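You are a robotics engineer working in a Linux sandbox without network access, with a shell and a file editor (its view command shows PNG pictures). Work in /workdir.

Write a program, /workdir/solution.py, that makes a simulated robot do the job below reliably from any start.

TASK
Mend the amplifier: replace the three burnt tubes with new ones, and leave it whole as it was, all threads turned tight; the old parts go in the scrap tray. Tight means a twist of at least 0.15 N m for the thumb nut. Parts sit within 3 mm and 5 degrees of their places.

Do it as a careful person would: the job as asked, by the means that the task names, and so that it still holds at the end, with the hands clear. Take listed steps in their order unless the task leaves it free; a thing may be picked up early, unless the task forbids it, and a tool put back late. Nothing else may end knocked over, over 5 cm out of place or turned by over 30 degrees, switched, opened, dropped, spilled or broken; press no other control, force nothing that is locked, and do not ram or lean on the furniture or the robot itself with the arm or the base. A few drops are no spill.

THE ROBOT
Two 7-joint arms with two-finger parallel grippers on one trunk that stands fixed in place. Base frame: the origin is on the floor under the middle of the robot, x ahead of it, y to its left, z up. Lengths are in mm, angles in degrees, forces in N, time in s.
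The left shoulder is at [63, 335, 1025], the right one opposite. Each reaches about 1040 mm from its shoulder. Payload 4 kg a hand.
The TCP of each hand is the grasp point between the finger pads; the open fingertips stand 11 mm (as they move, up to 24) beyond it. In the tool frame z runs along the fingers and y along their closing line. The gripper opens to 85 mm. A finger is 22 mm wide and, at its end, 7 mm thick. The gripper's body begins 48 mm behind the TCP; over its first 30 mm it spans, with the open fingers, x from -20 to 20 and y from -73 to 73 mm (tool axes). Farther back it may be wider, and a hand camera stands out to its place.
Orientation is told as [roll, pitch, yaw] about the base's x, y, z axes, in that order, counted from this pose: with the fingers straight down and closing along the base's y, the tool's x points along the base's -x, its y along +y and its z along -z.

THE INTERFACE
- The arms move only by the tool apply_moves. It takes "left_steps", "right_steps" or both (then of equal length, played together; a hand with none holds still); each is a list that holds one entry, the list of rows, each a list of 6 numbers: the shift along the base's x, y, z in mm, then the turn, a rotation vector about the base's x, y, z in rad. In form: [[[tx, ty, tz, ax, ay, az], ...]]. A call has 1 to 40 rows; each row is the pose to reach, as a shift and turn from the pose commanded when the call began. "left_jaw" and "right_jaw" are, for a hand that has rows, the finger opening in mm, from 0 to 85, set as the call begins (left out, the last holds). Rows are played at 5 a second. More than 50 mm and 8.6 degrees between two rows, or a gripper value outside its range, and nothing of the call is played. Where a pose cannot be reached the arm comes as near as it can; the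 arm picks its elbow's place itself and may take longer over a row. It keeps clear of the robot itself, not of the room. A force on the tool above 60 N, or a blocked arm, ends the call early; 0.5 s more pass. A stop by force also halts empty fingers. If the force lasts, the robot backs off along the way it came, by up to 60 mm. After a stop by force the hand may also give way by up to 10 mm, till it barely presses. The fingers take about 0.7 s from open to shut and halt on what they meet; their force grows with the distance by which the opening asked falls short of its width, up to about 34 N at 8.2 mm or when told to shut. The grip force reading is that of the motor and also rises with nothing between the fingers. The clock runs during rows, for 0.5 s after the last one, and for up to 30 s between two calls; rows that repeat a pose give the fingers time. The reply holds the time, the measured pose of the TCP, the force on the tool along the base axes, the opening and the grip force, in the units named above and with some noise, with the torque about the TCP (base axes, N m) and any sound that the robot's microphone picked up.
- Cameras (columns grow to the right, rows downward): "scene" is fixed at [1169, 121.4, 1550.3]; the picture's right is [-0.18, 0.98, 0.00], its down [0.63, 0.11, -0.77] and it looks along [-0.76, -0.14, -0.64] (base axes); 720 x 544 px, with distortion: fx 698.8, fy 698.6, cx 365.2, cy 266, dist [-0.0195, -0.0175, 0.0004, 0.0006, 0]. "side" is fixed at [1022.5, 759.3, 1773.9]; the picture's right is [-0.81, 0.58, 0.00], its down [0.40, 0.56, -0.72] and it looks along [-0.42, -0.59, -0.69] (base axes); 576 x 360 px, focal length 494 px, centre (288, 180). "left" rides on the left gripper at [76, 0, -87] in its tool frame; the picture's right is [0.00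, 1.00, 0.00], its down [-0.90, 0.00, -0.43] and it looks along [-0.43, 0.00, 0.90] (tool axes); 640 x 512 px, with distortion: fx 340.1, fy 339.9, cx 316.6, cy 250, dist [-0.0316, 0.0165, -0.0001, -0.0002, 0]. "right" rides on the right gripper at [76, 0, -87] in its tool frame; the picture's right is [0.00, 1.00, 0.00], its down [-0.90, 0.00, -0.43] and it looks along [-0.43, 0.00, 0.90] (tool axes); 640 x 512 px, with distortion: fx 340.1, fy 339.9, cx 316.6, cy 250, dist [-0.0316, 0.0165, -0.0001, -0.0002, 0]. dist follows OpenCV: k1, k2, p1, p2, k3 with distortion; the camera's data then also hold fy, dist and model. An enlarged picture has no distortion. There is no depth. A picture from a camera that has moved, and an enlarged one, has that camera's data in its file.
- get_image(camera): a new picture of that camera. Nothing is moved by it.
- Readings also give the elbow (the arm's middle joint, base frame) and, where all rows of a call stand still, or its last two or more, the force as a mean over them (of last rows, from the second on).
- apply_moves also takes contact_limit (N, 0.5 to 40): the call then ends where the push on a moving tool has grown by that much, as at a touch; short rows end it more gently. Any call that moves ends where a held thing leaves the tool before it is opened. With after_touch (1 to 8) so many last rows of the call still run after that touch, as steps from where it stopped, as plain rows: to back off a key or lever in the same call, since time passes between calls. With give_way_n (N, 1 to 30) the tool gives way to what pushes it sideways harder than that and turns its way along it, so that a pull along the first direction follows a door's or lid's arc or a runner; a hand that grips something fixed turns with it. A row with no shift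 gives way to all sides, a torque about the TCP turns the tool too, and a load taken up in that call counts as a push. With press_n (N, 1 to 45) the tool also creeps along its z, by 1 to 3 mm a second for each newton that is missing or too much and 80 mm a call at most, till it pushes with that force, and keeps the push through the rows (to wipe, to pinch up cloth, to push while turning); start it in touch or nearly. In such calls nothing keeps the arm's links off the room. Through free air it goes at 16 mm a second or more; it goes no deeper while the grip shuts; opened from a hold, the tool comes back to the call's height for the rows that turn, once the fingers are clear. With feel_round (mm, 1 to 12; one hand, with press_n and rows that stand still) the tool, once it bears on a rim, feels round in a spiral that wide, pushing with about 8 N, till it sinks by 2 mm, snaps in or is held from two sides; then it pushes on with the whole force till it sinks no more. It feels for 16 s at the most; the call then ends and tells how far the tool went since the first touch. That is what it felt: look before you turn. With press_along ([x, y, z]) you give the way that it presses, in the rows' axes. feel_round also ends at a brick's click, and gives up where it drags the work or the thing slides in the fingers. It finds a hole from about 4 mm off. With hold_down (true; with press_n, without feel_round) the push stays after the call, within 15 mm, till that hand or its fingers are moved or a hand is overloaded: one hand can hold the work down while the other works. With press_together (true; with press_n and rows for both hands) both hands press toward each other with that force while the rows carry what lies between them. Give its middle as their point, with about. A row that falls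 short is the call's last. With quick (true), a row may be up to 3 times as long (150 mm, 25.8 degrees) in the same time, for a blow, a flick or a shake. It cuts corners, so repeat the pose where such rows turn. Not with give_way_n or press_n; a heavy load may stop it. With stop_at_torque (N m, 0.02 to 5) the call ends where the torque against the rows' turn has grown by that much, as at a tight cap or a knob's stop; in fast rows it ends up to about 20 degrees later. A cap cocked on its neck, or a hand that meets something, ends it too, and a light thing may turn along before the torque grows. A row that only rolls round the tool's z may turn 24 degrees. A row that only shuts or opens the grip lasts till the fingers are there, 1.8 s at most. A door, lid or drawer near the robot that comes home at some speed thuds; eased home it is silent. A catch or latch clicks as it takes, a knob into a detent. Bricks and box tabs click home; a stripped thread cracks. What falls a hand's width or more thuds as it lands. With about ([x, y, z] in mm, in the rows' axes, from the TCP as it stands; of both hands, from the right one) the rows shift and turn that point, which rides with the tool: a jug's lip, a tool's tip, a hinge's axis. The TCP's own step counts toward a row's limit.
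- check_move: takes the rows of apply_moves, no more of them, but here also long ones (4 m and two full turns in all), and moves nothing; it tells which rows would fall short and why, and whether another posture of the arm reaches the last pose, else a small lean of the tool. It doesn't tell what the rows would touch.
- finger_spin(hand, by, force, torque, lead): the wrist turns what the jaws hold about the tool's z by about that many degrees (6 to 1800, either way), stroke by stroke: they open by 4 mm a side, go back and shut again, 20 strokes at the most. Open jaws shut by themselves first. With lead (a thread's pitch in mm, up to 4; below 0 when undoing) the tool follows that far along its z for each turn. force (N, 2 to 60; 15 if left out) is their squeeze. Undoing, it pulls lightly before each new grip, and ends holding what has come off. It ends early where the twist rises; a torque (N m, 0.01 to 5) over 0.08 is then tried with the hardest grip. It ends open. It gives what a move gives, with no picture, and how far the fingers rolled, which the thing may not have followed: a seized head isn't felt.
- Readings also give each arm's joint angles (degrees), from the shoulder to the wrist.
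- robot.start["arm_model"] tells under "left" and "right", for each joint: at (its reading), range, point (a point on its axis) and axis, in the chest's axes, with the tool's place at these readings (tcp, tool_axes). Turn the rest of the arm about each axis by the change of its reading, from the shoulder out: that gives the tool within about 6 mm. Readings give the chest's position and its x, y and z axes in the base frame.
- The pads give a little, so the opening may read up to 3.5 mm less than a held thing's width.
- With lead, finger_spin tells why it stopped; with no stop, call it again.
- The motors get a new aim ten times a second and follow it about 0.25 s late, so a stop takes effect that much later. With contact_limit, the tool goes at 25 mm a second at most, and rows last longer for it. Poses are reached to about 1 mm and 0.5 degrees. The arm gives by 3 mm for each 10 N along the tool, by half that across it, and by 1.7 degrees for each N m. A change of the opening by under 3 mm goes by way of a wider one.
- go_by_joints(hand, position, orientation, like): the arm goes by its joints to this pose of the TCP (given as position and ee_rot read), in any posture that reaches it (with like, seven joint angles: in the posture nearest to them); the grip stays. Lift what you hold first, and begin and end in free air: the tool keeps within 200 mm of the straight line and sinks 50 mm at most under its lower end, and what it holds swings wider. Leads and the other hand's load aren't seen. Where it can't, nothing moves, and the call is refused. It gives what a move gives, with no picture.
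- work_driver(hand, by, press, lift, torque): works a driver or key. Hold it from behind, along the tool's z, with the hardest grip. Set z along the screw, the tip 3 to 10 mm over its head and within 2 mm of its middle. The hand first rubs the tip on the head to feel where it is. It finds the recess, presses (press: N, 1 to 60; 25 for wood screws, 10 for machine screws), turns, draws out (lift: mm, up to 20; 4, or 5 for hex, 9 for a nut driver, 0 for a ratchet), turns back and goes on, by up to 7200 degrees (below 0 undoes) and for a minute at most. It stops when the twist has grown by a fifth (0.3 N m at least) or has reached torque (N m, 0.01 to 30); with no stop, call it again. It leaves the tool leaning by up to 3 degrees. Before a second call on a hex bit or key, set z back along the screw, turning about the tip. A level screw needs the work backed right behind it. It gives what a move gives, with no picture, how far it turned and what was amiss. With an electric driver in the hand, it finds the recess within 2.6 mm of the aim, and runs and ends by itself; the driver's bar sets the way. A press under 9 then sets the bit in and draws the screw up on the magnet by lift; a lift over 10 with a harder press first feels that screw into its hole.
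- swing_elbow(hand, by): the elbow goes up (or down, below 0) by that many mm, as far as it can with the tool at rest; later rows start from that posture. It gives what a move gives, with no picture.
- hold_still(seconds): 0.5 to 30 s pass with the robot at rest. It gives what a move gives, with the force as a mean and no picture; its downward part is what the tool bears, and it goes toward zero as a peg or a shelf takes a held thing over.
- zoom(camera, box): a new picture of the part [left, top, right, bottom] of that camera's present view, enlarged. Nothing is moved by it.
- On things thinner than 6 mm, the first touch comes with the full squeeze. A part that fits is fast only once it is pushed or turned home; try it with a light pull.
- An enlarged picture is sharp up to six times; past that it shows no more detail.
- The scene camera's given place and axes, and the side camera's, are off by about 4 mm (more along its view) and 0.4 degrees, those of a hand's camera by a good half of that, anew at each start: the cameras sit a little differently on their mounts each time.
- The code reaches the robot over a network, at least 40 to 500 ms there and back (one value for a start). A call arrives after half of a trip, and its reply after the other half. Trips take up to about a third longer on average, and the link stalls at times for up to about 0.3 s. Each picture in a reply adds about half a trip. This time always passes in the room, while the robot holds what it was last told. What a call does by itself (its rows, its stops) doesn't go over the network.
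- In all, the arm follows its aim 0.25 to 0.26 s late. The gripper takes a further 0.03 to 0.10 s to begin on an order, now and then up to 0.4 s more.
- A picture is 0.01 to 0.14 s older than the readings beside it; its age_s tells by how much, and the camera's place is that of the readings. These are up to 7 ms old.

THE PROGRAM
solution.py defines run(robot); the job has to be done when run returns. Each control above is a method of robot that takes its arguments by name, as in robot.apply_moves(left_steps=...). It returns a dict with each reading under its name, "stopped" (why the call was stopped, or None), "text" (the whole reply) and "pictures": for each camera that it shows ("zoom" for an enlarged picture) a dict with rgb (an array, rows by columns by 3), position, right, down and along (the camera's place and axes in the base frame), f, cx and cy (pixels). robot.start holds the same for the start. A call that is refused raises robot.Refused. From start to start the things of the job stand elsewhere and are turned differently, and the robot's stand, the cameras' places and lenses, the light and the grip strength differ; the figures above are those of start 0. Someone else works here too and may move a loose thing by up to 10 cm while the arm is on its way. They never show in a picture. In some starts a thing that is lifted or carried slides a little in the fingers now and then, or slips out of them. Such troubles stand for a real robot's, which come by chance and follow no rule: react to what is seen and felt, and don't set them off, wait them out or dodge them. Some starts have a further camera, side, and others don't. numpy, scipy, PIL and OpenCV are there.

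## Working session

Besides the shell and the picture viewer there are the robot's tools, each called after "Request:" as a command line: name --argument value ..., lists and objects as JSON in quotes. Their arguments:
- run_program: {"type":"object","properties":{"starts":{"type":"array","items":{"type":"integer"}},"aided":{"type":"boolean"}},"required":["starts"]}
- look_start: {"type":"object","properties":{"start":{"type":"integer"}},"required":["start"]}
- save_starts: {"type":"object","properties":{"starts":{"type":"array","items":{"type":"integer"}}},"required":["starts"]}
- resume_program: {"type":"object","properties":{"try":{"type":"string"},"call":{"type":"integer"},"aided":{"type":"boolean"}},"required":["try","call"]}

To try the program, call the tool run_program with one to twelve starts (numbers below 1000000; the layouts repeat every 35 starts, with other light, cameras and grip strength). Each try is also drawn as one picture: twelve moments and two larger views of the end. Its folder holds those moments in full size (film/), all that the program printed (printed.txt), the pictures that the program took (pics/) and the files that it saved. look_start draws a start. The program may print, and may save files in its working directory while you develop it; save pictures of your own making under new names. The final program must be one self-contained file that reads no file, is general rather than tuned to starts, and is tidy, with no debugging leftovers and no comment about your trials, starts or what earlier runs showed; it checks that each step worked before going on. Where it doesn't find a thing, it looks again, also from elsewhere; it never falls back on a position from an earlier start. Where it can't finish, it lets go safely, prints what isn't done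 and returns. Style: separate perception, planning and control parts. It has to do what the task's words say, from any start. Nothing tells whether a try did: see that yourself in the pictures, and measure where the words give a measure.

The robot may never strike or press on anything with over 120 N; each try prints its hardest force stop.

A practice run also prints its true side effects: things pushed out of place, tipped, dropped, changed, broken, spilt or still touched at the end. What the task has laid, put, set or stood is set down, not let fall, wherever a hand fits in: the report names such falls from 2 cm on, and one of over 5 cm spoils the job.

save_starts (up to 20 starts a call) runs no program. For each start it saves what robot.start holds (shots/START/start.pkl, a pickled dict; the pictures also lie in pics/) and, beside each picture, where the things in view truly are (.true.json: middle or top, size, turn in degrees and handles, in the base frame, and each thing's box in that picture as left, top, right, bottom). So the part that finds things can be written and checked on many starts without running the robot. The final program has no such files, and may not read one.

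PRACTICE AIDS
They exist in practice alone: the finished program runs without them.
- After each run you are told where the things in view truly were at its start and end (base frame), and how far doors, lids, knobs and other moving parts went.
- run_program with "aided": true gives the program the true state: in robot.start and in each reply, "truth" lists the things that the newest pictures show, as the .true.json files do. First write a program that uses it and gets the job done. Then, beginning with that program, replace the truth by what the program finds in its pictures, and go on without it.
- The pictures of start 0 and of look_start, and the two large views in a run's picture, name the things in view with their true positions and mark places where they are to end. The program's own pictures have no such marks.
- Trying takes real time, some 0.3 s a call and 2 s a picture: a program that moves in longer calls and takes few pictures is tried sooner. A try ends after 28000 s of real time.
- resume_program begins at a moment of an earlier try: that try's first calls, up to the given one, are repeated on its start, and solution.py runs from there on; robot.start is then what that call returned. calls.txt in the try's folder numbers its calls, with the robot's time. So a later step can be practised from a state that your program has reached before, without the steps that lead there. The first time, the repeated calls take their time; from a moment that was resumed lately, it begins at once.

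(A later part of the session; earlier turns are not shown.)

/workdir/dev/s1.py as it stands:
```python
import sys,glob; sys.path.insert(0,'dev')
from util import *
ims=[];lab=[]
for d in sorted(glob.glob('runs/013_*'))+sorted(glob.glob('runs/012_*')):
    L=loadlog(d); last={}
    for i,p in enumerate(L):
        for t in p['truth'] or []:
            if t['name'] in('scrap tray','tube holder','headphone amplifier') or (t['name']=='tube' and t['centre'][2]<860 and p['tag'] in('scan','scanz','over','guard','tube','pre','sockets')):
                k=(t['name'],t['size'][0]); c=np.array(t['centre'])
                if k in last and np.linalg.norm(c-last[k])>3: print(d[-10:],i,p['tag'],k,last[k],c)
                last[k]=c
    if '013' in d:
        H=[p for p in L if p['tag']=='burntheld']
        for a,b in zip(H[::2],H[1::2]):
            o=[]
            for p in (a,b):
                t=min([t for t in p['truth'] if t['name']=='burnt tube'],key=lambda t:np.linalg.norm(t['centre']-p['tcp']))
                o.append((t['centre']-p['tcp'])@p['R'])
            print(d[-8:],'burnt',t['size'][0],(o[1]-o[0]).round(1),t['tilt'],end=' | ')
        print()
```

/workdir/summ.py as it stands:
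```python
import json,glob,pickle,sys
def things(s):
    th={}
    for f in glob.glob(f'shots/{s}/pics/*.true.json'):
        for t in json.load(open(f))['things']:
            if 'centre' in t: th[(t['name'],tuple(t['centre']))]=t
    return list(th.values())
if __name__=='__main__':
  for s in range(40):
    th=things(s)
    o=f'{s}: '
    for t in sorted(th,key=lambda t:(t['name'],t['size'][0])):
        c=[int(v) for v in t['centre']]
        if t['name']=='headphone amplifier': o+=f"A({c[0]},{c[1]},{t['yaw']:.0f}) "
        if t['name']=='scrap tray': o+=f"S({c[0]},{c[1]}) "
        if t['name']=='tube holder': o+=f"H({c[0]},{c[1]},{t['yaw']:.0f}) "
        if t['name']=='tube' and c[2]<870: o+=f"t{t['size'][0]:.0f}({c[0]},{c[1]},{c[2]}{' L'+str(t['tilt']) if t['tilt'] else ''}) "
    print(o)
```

View /workdir/start0/pics/000_scene.png

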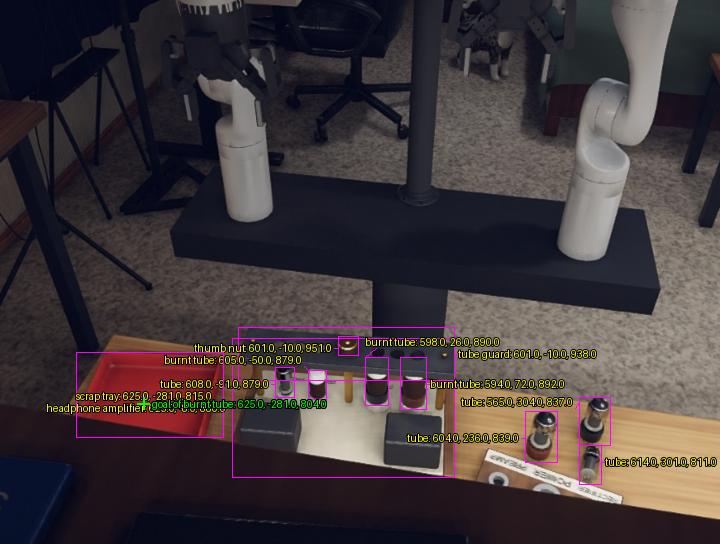

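```bash
cd /workdir && python summ.py | head -35; cat runs/013_start1/log.txt | cut -c1-260 | head -120
```

```text
0: A(625,-8,-85) S(625,-281) t21(614,301,811 L90) t30(565,304,837) t32(604,236,839) 
1: A(588,-15,-90) S(581,-261) t21(509,277,826) t30(634,171,851) t32(681,365,839) H(592,241,-83) 
2: A(654,-25,-96) t21(627,199,826) t30(792,302,837) t32(643,326,839) 
3: A(580,-150,-91) t21(563,248,826) t30(681,248,837) t32(512,139,839) 
4: A(588,-86,-85) S(568,-362) t21(741,108,826) t30(511,177,837) t32(578,308,839) H(615,183,-91) 
5: A(643,-88,-85) t21(784,-72,826) t30(714,297,837) t32(623,123,853) H(634,162,-78) 
6: A(574,-107,-78) S(589,-365) t21(524,167,810 L90) t30(676,238,837) t32(536,139,839) H(605,165,-90) 
7: A(620,-103,-83) t21(589,67,826) t30(747,38,837) t32(701,288,839) H(657,157,-90) 
8: A(627,-141,-87) S(660,-392) t21(737,228,826) t30(575,52,837) t32(748,-32,839) 
9: A(648,-86,-95) S(614,-354) t21(587,113,811 L90) t30(686,126,851) t32(552,116,839) H(649,162,-76) 
10: A(684,-111,-79) t21(708,110,826) t30(589,78,837) t32(653,281,839) 
11: A(634,-30,-89) S(654,-321) t21(722,240,826) t30(592,207,837) t32(594,168,822 L106) 
12: A(646,-27,-83) t21(610,162,826) t30(769,20,837) t32(783,227,839) 
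13: A(618,-51,-86) S(656,-319) t21(672,345,810 L90) t30(759,80,837) t32(733,183,839) H(613,238,-120) 
14: A(634,-113,-89) S(627,-370) t21(758,119,826) t30(783,19,837) t32(722,304,839) 
15: A(623,-131,-87) t21(630,225,826) t30(698,254,837) t32(560,144,815 L92) H(662,109,-93) 
16: A(630,-145,-72) S(620,-430) t21(586,34,826) t30(742,184,837) t32(573,124,839) 
17: A(568,-147,-93) t21(508,83,826) t30(628,46,851) t32(715,120,839) H(616,122,-76) 
18: A(632,-97,-79) S(591,-385) t21(726,112,826) t30(648,314,837) t32(583,159,839) H(655,165,-90) 
19: A(675,-55,-97) t21(794,206,826) t30(659,153,851) t32(648,346,839) 
20: A(604,-157,-87) t21(546,31,826) t30(536,252,837) t32(683,37,839) H(570,146,-93) 
21: A(557,-51,-88) t21(528,183,840) t30(690,321,837) t32(636,334,839) H(534,248,-80) 
22: A(552,-13,-83) S(586,-260) t21(528,283,826) t30(684,117,837) t32(614,414,839) 
23: A(624,11,-103) t21(557,205,826) t30(747,208,837) t32(588,383,839) 
24: A(630,-153,-97) S(625,-441) t21(756,92,826) t30(734,236,837) t32(764,142,839) H(594,144,-116) 
25: A(558,-17,-87) S(558,-291) t21(694,291,826) t30(580,155,837) t32(523,282,839) H(641,296,-75) 
26: A(628,-40,-78) t21(623,355,826) t30(725,193,837) t32(570,193,839) H(630,211,-85) 
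27: A(576,-96,-100) S(551,-358) t21(674,292,826) t30(706,140,837) t32(757,67,839) 
28: A(568,-111,-98) t21(715,178,826) t30(455,87,814 L96) t32(740,-77,839) H(548,167,-62) 
29: A(565,-1,-94) t21(544,172,826) t30(699,17,837) t32(678,188,839) 
30: A(576,-89,-100) S(571,-387) t21(563,68,810 L90) t30(534,277,837) t32(752,111,839) 
31: A(581,64,-102) S(608,-193) t21(531,307,826) t30(609,435,837) t32(702,324,816 L92) H(605,315,-90) 
32: A(569,1,-80) S(545,-259) t21(623,377,826) t30(715,248,837) t32(668,206,839) H(549,296,-95) 
33: A(676,-48,-69) S(671,-335) t21(630,236,826) t30(799,195,837) t32(686,282,853) 
34: A(644,-10,-99) S(614,-272) t21(679,392,826) t30(730,268,814 L93) t32(698,197,816 L92) H(628,267,-107) 
 right [564.8 -13.5 970.7] [   0.3   -0.1 -150.5] F [0.1 0.4 0.1] T [0.0, -0.01, 0.0] op 45.1 q [ 26.  44. -14.  56.  10.  81.  -8.]
['fingers rolled: -900.0', 'strokes: 6'] 228.9
 right [564.5 -14.5 973.7] [ 0.2 -0.2 29.3] F [-0.5 -0.2  1. ] T [0.0, -0.04, 0.02] op 35.8 q [ 14.  49. -44.  56.  32.  85. 160.]
['fingers rolled: -720.0', 'strokes: 5'] 296.2
 right [564.4 -14.3 976. ] [-0.4  0.5 28.9] F [ 0.4 -0.1 -0.3] T [0.0, -0.03, 0.01] op 36.4 q [ 16.  49. -42.  55.  30.  86. 160.]
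['fingers rolled: -540.0', 'strokes: 4', 'stopped: it has come off its thread and is still held'] 345.8
 right [564.5 -13.9 983.7] [-0.9  0.1 28.9] F [-0.2 -0.1 -0.2] T [-0.04, -0.02, 0.0] op 22.8 q [ 16.  48. -41.  54.  30.  87. 160.]
stopped in row 2 (right hand): the force on the tool changed by as much as was asked; the commanded pose now lies on the row's line, as far along as the tool got
nut down right [ 588.5 -209.3  832.1] [  0.1   0.1 172.8] F [-0.5 -0.1  1.2] T [0.01, 0.03, 0.03] op 22.8 q [ -2.  47. -26.  82.  23.  56. -37.]
[('thumb nut', [589.0, -206.0, 811.0], 63.0, 0)]
guard right [563.6 -16.  947.6] [  0.3  15.1 -90.4] F [ 3.1 -0.4 -0.5] T [0.03, 0.0, 0.02] op 52.2 q [ -1.  49. -55.  71.  29.  67.  41.]
[('tube guard', [635.0, -15.0, 918.0], -90.0, 1)]
stopped in row 3 (right hand): the force on the tool changed by as much as was asked; the commanded pose now lies on the row's line, as far along as the tool got
guard down right [636.3 -17.4 904.1] [  0.3  15.2 -90.3] F [ 0.7 -0.7  2.3] T [-0.24, -0.05, -0.05] op 52.2 q [  3.  58. -52.  57.  31.  70.  48.]
[('tube guard', [636.0, -16.0, 894.0], -90.0, 0)]
None
tube right [564.1  65.2 925.1] [ -0.1 -12.   89.9] F [ 0.6 -0.3  1.7] T [0.02, -0.08, 0.0] op 28.7 q [  23.   48.  -24.   60.    9.   67. -131.]
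pulled right [564.4  65.8 945.3] [  0.  -12.   89.9] F [-0.3  0.  -0.7] T [0.03, 0.04, -0.02] op 28.7 q [  22.   48.  -25.   58.   10.   70. -132.]
comfort 50.04313213172179
[('burnt tube', [618.0, -289.0, 866.0], 83.0, 55), ('burnt tube', [565.0, 21.0, 890.0], -90.0, 0), ('burnt tube', [564.0, -55.0, 879.0], -90.0, 0)]
stopped in row 4 (right hand): the force on the tool changed by as much as was asked; the commanded pose now lies on the row's line, as far along as the tool got
laid right [ 615.5 -314.3  854.5] [ -0.2  43.  -97.1] F [0.1 0.1 0. ] T [0.02, 0.0, -0.03] op 28.7 q [-35.  55. -29.  79. -22.  59. 112.]
[ 0.7 -0.1 -2.4]
[('thumb nut', [589.0, -206.0, 811.0], 63.0, 0), ('burnt tube', [617.0, -296.0, 820.0], -92.0, 92), ('burnt tube', [565.0, 21.0, 890.0], -90.0, 0), ('burnt tube', [564.0, -55.0, 879.0], -90.0, 0)]
None
tube right [564.7  19.4 922. ] [  0.1 -11.9  89.6] F [1.  0.  1.7] T [0.03, -0.06, -0.02] op 26.7 q [  17.   46.  -26.   67.   10.   64. -129.]
pulled right [563.6  20.1 941.7] [  0.2 -11.8  89.6] F [-0.8  0.2 -0.3] T [-0.03, 0.03, 0.0] op 26.7 q [  17.   44.  -26.   65.    9.   67. -129.]
comfort 41.40133040061932
[('burnt tube', [617.0, -296.0, 820.0], -92.0, 92), ('burnt tube', [539.0, -275.0, 865.0], 83.0, 55), ('burnt tube', [564.0, -55.0, 879.0], -90.0, 0)]
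stopped in row 4 (right hand): the force on the tool changed by as much as was asked; the commanded pose now lies on the row's line, as far along as the tool got
laid right [ 534.5 -301.2  852.3] [  0.   43.  -96.6] F [ 0.4  0.1 -0.2] T [0.01, 0.01, 0.03] op 26.7 q [-43.  50. -34.  97. -23.  50. 117.]
[-1.3  0.  -2.3]
[('thumb nut', [589.0, -206.0, 811.0], 63.0, 0), ('burnt tube', [617.0, -296.0, 820.0], -92.0, 92), ('burnt tube', [537.0, -283.0, 819.0], -65.0, 92), ('burnt tube', [564.0, -55.0, 879.0], -90.0, 0)]
None
tube right [564.2 -56.5 901. ] [ -0.1 -11.7  89.7] F [-0.4  0.1  1. ] T [0.0, -0.05, 0.02] op 20.8 q [   8.   43.  -28.   78.   10.   58. -123.]
pulled right [564.3 -56.2 918.7] [  0.2 -12.1  90.1] F [-0.2  0.2  0. ] T [0.01, 0.02, 0.01] op 20.8 q [   7.   42.  -28.   76.    9.   61. -122.]
comfort 40.302789175199365
[('burnt tube', [617.0, -296.0, 820.0], -92.0, 92), ('burnt tube', [537.0, -283.0, 819.0], -65.0, 92), ('burnt tube', [579.0, -269.0, 859.0], 83.0, 50)]
stopped in row 4 (right hand): the force on the tool changed by as much as was asked; the commanded pose now lies on the row's line, as far along as the tool got
laid right [ 578.5 -286.1  840.8] [  0.   38.3 -96.7] F [-0.1  1.5  1.2] T [0.01, -0.02, 0.0] op 20.8 q [-35.  51. -32.  90. -18.  49. 109.]
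[ 0.5 -0.6 -4.3]
[('thumb nut', [589.0, -206.0, 811.0], 63.0, 0), ('burnt tube', [632.0, -299.0, 819.0], -11.0, 92), ('burnt tube', [522.0, -282.0, 818.0], 177.0, 92), ('burnt tube', [572.0, -276.0, 815.0], 173.0, 90)]
grasp left [633.3 172.9 885.2] [  0.1 -11.6 -90.2] F [-0.4 -0.6  1.3] T [0.01, -0.02, -0.01] op 27.4 q [  -6.   49.  -32.   70.   14.   63. -111.]
in hand 30 (array([-1.1, -0. ,  0.2]), 1)
off 0 3 stop [-0.7  3.4 10.7] [ 0.3 -0.7  0.1]
off 0 2 stop [-0.1  2.4 10.3] [-0.3  0.7  0.4]
off 2 0 stop [ 1.2 -0.8 -0.3] [ 1.1 -3.2 -1.9]
push 4 True [] [ 1.3 -0.8 -0.3] [-0.1 -2.9 -0.7]
push 8 True [] [ 1.3 -0.8 -0.3] [-2.3 -2.3  0.7]
push 12 True [] [ 1.3 -0.9 -0.3] [-1.7 -2.4  0.4]
in (array([0.9, 0. , 0.2]), 0)
 pull -0.3 [ 1.4 -4.6 -1.1]
 pull -0.3 [-1.1 -2.2 -1.6]
done (array([0.9, 0. , 0.2]), 0)
grasp left [681.  366.5 874.6] [ -0.4 -11.9 -90.2] F [-0.7 -0.4  0.9] T [-0.01, 0.01, -0.02] op 28.1 q [-20.  56. -28.  56.  12.  73. -90.]
in hand 32 (array([-0.2, -1. , -0.8]), 0)
off 0 3.5 stop [-0.1  4.8 10.3] [-0.4 -0.3  0.2]
['the left tool went since the first touch: [0.1, -4.1, -10.4]', 'heard: snap', 'stopped in row 2 (left hand): it sank and bears again, or is held from two sides; the commanded pose is now the measured one'] 669.2 [ 0.5  0.3 -0.2] [-0.7 -0.4 -0.3]
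push 4 True [] [ 0.5  0.3 -0.2] [-0.8  0.3 -0.4]
push 8 True [] [ 0.5  0.3 -0.2] [ 0.5 -0.2  0.2]
push 12 True [] [ 0.5  0.3 -0.2] [-0.4  0.1  0.8]
in (array([0.7, 0. , 0.2]), 0)
 pull -0.2 [-1.9 -2.3 -3.6]
done (array([0.7, 0. , 0.2]), 0)
grasp left [508.7 279.2 849. ] [  0.2 -12.  -90.2] F [-1.1 -0.5  0.1] T [0.01, -0.01, -0.04] op 20.4 q [-20.  36. -27. 102.   6.  44. -96.]
in hand 21 (array([ 0.1,  0. , -1. ]), 0)
off 0 3 stop [0.3 2.5 6.8] [-0.5  0.  -1.1]
off 0 2 stop [ 0.5 -0.3 -0.2] [ 3.5 -5.7 -0.9]
push 4 True [] [ 0.5 -0.3 -0.3] [ 3.2 -5.3  0.2]
push 8 True [] [ 0.6 -0.2 -0.3] [ 2.6 -5.4  0.2]
push 12 True [] [ 0.5 -0.1 -0.3] [ 3.3 -5.6 -0.9]
in (array([0.1, 0. , 0. ]), 0)
 pull -0.3 [ 3.6 -5.7 -1.7]
done (array([0.1, 0. , 0. ]), 0)
{'name': 'tube guard', 'centre': [636.0, -15.0, 894.0], 'size': [256.0, 52.0, 11.0], 'yaw': -90.0, 'tilt': 0, 'foot_top_z': [889.0, 900.0]}
None
guard right [635.4 -17.9 903.9] [  0.9  14.8 -89.7] F [5.5 0.7 1.1] T [-0.07, 0.04, 0.05] op 52.1 q [ 10.  52. -30.  58.  12.  66.  58.]
over [ -1.  -0. 165.] 0.1746800897513907 1
stopped in row 12 (right hand): the force on the tool changed by as much as was asked; the commanded pose now lies on the row's line, as far along as the tool got [-0.2  0.3 -0.1] [-0.1  0.3  0.8]
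back [  1.   0. 138.] 0.1746800897513907 0
stopped in row 1 (right hand): the force on the tool changed by as much as was asked; the commanded pose now lies on the row's line, as far along as the tool got
nut right [ 588.8 -206.7  828.3] [ -0.5  -0.1 173.1] F [0.  0.9 1.7] T [0.0, 0.0, 0.02] op 24.9 q [ 10.  44.  -5.  83.   4.  53. -22.]
over [  18.7 -224.9   11. ] 0
stopped in row 8 (right hand): the force on the tool changed by as much as was asked; the commanded pose now lies on the row's line, as far along as the tool got [ 0.6 -0.8 13.7] [0.4 0.6 0.5]
['fingers rolled: 0.0', 'strokes: 0', 'stopped: the jaws are shut, and hold nothing'] 833.8
 right [564.8 -14.8 983.7] [  -0.1   -0.1 -150.2] F [ 0.   0.7 -0.2] T [0.0, -0.01, -0.01] op 0.0 q [ 26.  43. -13.  55.   9.  83.  -7.]
[  18.7 -224.9   11. ] 64.0 0
```

```bash
cd /workdir && cat runs/013_start1/printed.txt | tail -30 | cut -c1-600; head -20 runs/013_start1/calls.txt | cut -c1-200; tail -3 runs/013_start1/calls.txt | cut -c1-200; cat runs/014_start17/log.txt | cut -c1-300
```

```text
1 1.5 s apply_moves
2 1.6 s check_move
3 4.4 s apply_moves
4 5.8 s apply_moves
5 6.0 s check_move
6 8.0 s apply_moves
7 8.1 s get_image
8 8.2 s check_move
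9 10.9 s apply_moves
10 11.0 s get_image
11 11.2 s check_move
12 15.0 s apply_moves
13 16.1 s hold_still
14 16.2 s get_image
15 16.4 s check_move
16 19.8 s apply_moves
17 20.9 s hold_still
18 21.0 s get_image
19 21.2 s check_move
20 24.6 s apply_moves
430 835.4 s apply_moves
431 837.0 s apply_moves
432 837.1 s get_image
variant 0 8 0
 right [ 543.4 -146.3  969.7] [   0.     0.1 -153. ] F [ 0.1 -0.1 -0.3] T [0.01, 0.02, -0.03] op 45.2 q [170. -40. 127.  79.  32.  76. -17.]
['fingers rolled: -920.0', 'strokes: 6'] 100.2
 right [ 544.4 -145.8  972.8] [-0.3 -0.7 46.8] F [-0.2 -0.4 -0.5] T [0.02, 0.0, -0.03] op 35.3 q [163. -66.  79.  80.  69. 104. 159.]
un [  0.   0. 154.] 109.0 0
['fingers rolled: -720.0', 'strokes: 5'] 168.4
 right [ 544.4 -146.3  975.8] [ 0.2 -1.1 46.8] F [-0.1 -0.3  0.5] T [-0.01, 0.0, -0.01] op 35.9 q [163. -66.  78.  80.  69. 104. 159.]
un [  0.   0. 156.] 118.0 0
['fingers rolled: -540.0', 'strokes: 4', 'stopped: it has come off its thread and is still held'] 219.0
 right [ 544.1 -146.7  982.8] [ 0.7 -1.2 46.8] F [-0.1 -0.2 -0.7] T [0.02, 0.02, 0.01] op 22.8 q [163. -66.  78.  79.  68. 104. 160.]
un [  0.   0. 163.] -61.0 1
held [  0.   0. 183.] -61.0 1
over [ -3.1   1.8 180. ] -42.0 2
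None [-7.7  0.7 29.8] [ 0.   0.  -0.3]
on [ -4.1   1.8 180. ] -42.0 2
['the right tool went since the first touch: [4.0, -1.8, -9.9]', 'stopped in row 2 (right hand): it sank and bears again, or is held from two sides; the commanded pose is now the measured one'] [-3.6 -1.4  7.4] [-0.2  0.1 -0.2]
felt [  0.   0. 157.] -41.0 0
['fingers rolled: 1030.0', 'strokes: 6'] 300.8
 right [ 544.1 -146.   973.5] [ -1.6  -2.1 116.6] F [-1.   0.3 -0.2] T [-0.02, -0.01, -0.01] op 34.5 q [ 165.  -42.  119.   80.   35.   76. -109.]
spin [  0.   0. 154.] 8.0 0
['fingers rolled: 950.0', 'strokes: 6'] 371.6
 right [ 543.7 -146.9  968.6] [-0.4 -2.4 66.5] F [-0.3  0.1  0.4] T [-0.02, 0.01, -0.03] op 34.5 q [ 167.  -40.  125.   82.   32.   73. -157.]
spin [  0.   0. 151.] 138.0 0
['fingers rolled: 193.0', 'strokes: 4', 'stopped: the twist at the wrist rose to the torque asked for'] 407.4
 right [ 544.  -146.2  968.4] [  -0.6    2.4 -145. ] F [0.  0.  0.8] T [0.0, 0.02, -0.02] op 34.5 q [160. -56.  94.  82.  56.  89. -26.]
spin [  0.   0. 151.] -73.0 0
gripped right [ 544.  -146.2  968.5] [  -0.6    2.3 -145. ] F [-0.6 -0.6 -0.3] T [0.04, -0.04, -0.01] op 22.8 q [160. -56.  94.  82.  56.  89. -26.]
['stopped in row 9 (right hand): the torque grew by the amount asked; the commanded pose is now the measured one']
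twist right [ 544.  -146.2  968.4] [  -0.6    2.4 -155.4] F [ 0.  -0.1  0.2] T [0.06, -0.03, -0.03] op 22.8 q [161. -54.  96.  82.  55.  87. -36.]
tw [  0.   0. 151.] -82.0 0
```

```bash
cd /workdir && grep -n -i -E "lost|moved|TRAVEL|left the|leaves|in hand|^over|Traceback|Error|thud" runs/013_*/log.txt runs/014_*/log.txt runs/01[01]_*/printed.txt | cut -c1-200; python dev/s1.py
```

```text
runs/013_start1/log.txt:44:in hand 30 (array([-1.1, -0. ,  0.2]), 1)
runs/013_start1/log.txt:56:in hand 32 (array([-0.2, -1. , -0.8]), 0)
runs/013_start1/log.txt:66:in hand 21 (array([ 0.1,  0. , -1. ]), 0)
runs/013_start1/log.txt:78:over [ -1.  -0. 165.] 0.1746800897513907 1
runs/013_start1/log.txt:83:over [  18.7 -224.9   11. ] 0
runs/013_start17/log.txt:43:refused left [ 547.4  -78.5 1050. ] it found no way there; nothing moved
runs/013_start17/log.txt:45:in hand 30 (array([ 0.2, -0.9, -0.8]), 0)
runs/013_start17/log.txt:60:in hand 32 (array([-0.1,  0.1,  0.2]), 0)
runs/013_start17/log.txt:70:in hand 21 (array([ 0., -0.,  0.]), 0)
runs/013_start17/log.txt:87:over [  0.   0. 167.] -0.10364881714335894 1
runs/013_start17/log.txt:92:over [  79.5 -226.3   11. ] 0
runs/013_start22/log.txt:44:in hand 30 (array([-0.5,  0.3,  0.2]), 1)
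runs/013_start22/log.txt:54:in hand 32 (array([ 0.2, -0.4,  0.2]), 0)
runs/013_start22/log.txt:64:in hand 21 (array([ 1. , -0.4,  0. ]), 0)
runs/013_start22/log.txt:77:over [  0.   0. 166.] -0.1706129056820842 0
runs/013_start22/log.txt:82:over [  35.1 -177.8   11. ] 0
runs/013_start25/log.txt:44:in hand 30 (array([-0.1,  1.1,  1.2]), 1)
runs/013_start25/log.txt:55:in hand 32 (array([ 0.1, -0.9, -0.8]), 0)
runs/013_start25/log.txt:65:in hand 21 (array([-0., -0.,  0.]), 0)
runs/013_start25/log.txt:76:over [  0.2   3.  166. ] 0.0950959319648561 0
runs/013_start25/log.txt:82:over [  1.1   1.9 181. ] 90
runs/013_start26/log.txt:46:in hand 30 (array([-0.5,  0.9,  0.2]), 1)
runs/013_start26/log.txt:60:in hand 32 (array([-0.4, -1.2, -0.8]), 0)
runs/013_start26/log.txt:76:in hand 21 (array([-0.2,  0.2, -1. ]), 1)
runs/013_start26/log.txt:94:over [  0.9  -5.3 170. ] 0.1730797070828345 1
runs/013_start26/log.txt:100:over [ 24.5  82.7 157. ] 0
runs/013_start29/log.txt:43:refused left [ 699.2   19.3 1020. ] it found no way there; nothing moved
runs/013_start29/log.txt:45:in hand 30 (array([0.2, 1.1, 1.2]), 1)
runs/013_start29/log.txt:58:in hand 32 (array([-0. , -0.8, -0.8]), 0)
runs/013_start29/log.txt:68:in hand 21 (array([ 1., -0.,  0.]), 0)
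runs/013_start29/log.txt:81:over [ -0.4   5.  177. ] -0.7338691456492725 1
runs/013_start29/log.txt:87:over [  11.   726.8 -789. ] 90
runs/013_start4/log.txt:44:in hand 30 (array([-0.8,  0.2, -0.8]), 0)
runs/013_start4/log.txt:55:in hand 32 (array([-0.7, -0.6,  0.2]), 0)
runs/013_start4/log.txt:64:refused left [ 740.8  110.3 1020. ] it found no way there; nothing moved
runs/013_start4/log.txt:66:in hand 21 (array([ 0.4, -0.2,  0. ]), 0)
runs/013_start4/log.txt:83:over [ -1.    0.1 166. ] -0.12890458447735398 10
runs/013_start4/log.txt:89:over [ -25.3 -225.6   11. ] 180
runs/013_start7/log.txt:45:refused left [ 588.6  -39.  1050. ] it found no way there; nothing moved
runs/013_start7/log.txt:46:refused left [ 745.6   39.8 1020. ] it found no way there; nothing moved
runs/013_start7/log.txt:48:in hand 30 None
runs/013_start7/log.txt:49:LOST [('tube', [701.0, 288.0, 839.0], -135.0, 0), ('tube', [747.0, 38.0, 837.0], -97.0, 0), ('tube', [589.0, 67.0, 826.0], 21.0, 0), ('tube', [607.0, -187.0, 879.0], -83.0, 
runs/013_start7/log.txt:51:in hand 32 (array([-0.8, -0.3,  0.2]), 0)
runs/013_start7/log.txt:67:refused left [ 601.7 -144.1 1045. ] it found no way there; nothing moved
runs/013_start7/log.txt:68:in hand 21 (array([ 0.3,  2.7, -1. ]), 1)
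runs/013_start7/log.txt:92:over [  0.9  -1.1 169. ] -0.1706129056820842 0
runs/013_start7/log.txt:98:over [ -16.8 -205.5   11. ] 0
runs/014_start17/log.txt:13:over [ -3.1   1.8 180. ] -42.0 2
runs/014_start22/log.txt:13:over [  0.1   1.  169. ] 109.0 0
runs/014_start25/log.txt:13:over [  2.   -0.1 176. ] 104.0 0
runs/014_start26/log.txt:13:over [  1.   -0.2 174. ] -68.0 1
runs/014_start29/log.txt:13:over [ -3.9  -1.3 179. ] -43.0 1
runs/014_start4/log.txt:13:over [ -0.1  -1.  176. ] 107.0 4
013_start1 37 nutdown ('scrap tray', 170.0) [ 581. -261.  815.] [ 582. -257.  815.]
013_start1 78 nutheld ('scrap tray', 170.0) [ 582. -257.  815.] [ 580. -262.  815.]
3_start1 burnt 32.0 [-0.9  0.2  0.5] 55 | 3_start1 burnt 30.0 [ 1.  -0.1  0.3] 55 | 3_start1 burnt 21.0 [1.1 0.1 0.4] 50 | 
13_start17 36 nutdown ('scrap tray', 170.0) [ 608. -425.  815.] [ 609. -421.  815.]
_start17 burnt 32.0 [-0.2  0.1 -0.2] 54 | _start17 burnt 30.0 [-0.   0.1 -0.3] 55 | _start17 burnt 21.0 [-0.  -0.5  0.6] 50 | 
13_start22 77 nutheld ('scrap tray', 170.0) [ 586. -257.  815.] [ 590. -251.  815.]
_start22 burnt 32.0 [-0.2  0.7 -0.1] 55 | _start22 burnt 30.0 [-0.7  0.2  0.5] 55 | _start22 burnt 21.0 [-0.2  0.3  0.6] 50 | 
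13_start25 37 nutdown ('scrap tray', 170.0) [ 558. -291.  815.] [ 558. -286.  815.]
13_start25 78 nutheld ('scrap tray', 170.0) [ 558. -286.  815.] [ 562. -292.  815.]
_start25 burnt 32.0 [-0.2  0.1  0.5] 55 | _start25 burnt 30.0 [-0.2 -0.4  0.4] 55 | _start25 burnt 21.0 [ 1.2 -0.7 -0.8] 50 | 
13_start26 37 nutdown ('scrap tray', 170.0) [ 616. -312.  815.] [ 616. -307.  815.]
13_start26 78 nutheld ('headphone amplifier', 270.0) [628. -40. 880.] [636.  43. 880.]
_start26 burnt 32.0 [-0.1 -0.3 -0.3] 55 | _start26 burnt 30.0 [ 0.1 -0.9 -0.3] 55 | _start26 burnt 21.0 [0.3 0.1 0.3] 50 | 
13_start29 34 nutdown ('scrap tray', 170.0) [ 568. -254.  815.] [ 568. -250.  815.]
13_start29 75 nutheld ('headphone amplifier', 270.0) [565.  -1. 880.] [551. 156. 880.]
_start29 burnt 32.0 [ 1.2 -0.2 -0.1] 55 | _start29 burnt 30.0 [ 0.9  0.3 -0. ] 55 | _start29 burnt 21.0 [-0.3  0.6 -0.3] 50 | 
013_start4 35 nutdown ('scrap tray', 170.0) [ 568. -362.  815.] [ 568. -358.  815.]
013_start4 76 nutheld ('scrap tray', 170.0) [ 568. -358.  815.] [ 568. -350.  815.]
3_start4 burnt 32.0 [ 0.4 -0.4 -0.5] 55 | 3_start4 burnt 30.0 [ 0.  -0.4  0.4] 55 | 3_start4 burnt 21.0 [ 1.4 -0.6 -0.3] 50 | 
013_start7 34 nutdown ('scrap tray', 170.0) [ 612. -358.  815.] [ 611. -354.  815.]
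013_start7 64 held1 ('headphone amplifier', 270.0) [ 620. -103.  880.] [ 623. -152.  880.]
013_start7 64 held1 ('scrap tray', 170.0) [ 611. -354.  815.] [ 618. -382.  815.]
3_start7 burnt 32.0 [ 0.4 -0.4  0.3] 55 | 3_start7 burnt 30.0 [-0.   0.1  0.5] 55 | 3_start7 burnt 21.0 [0.1 0.4 0.5] 50 | 
```

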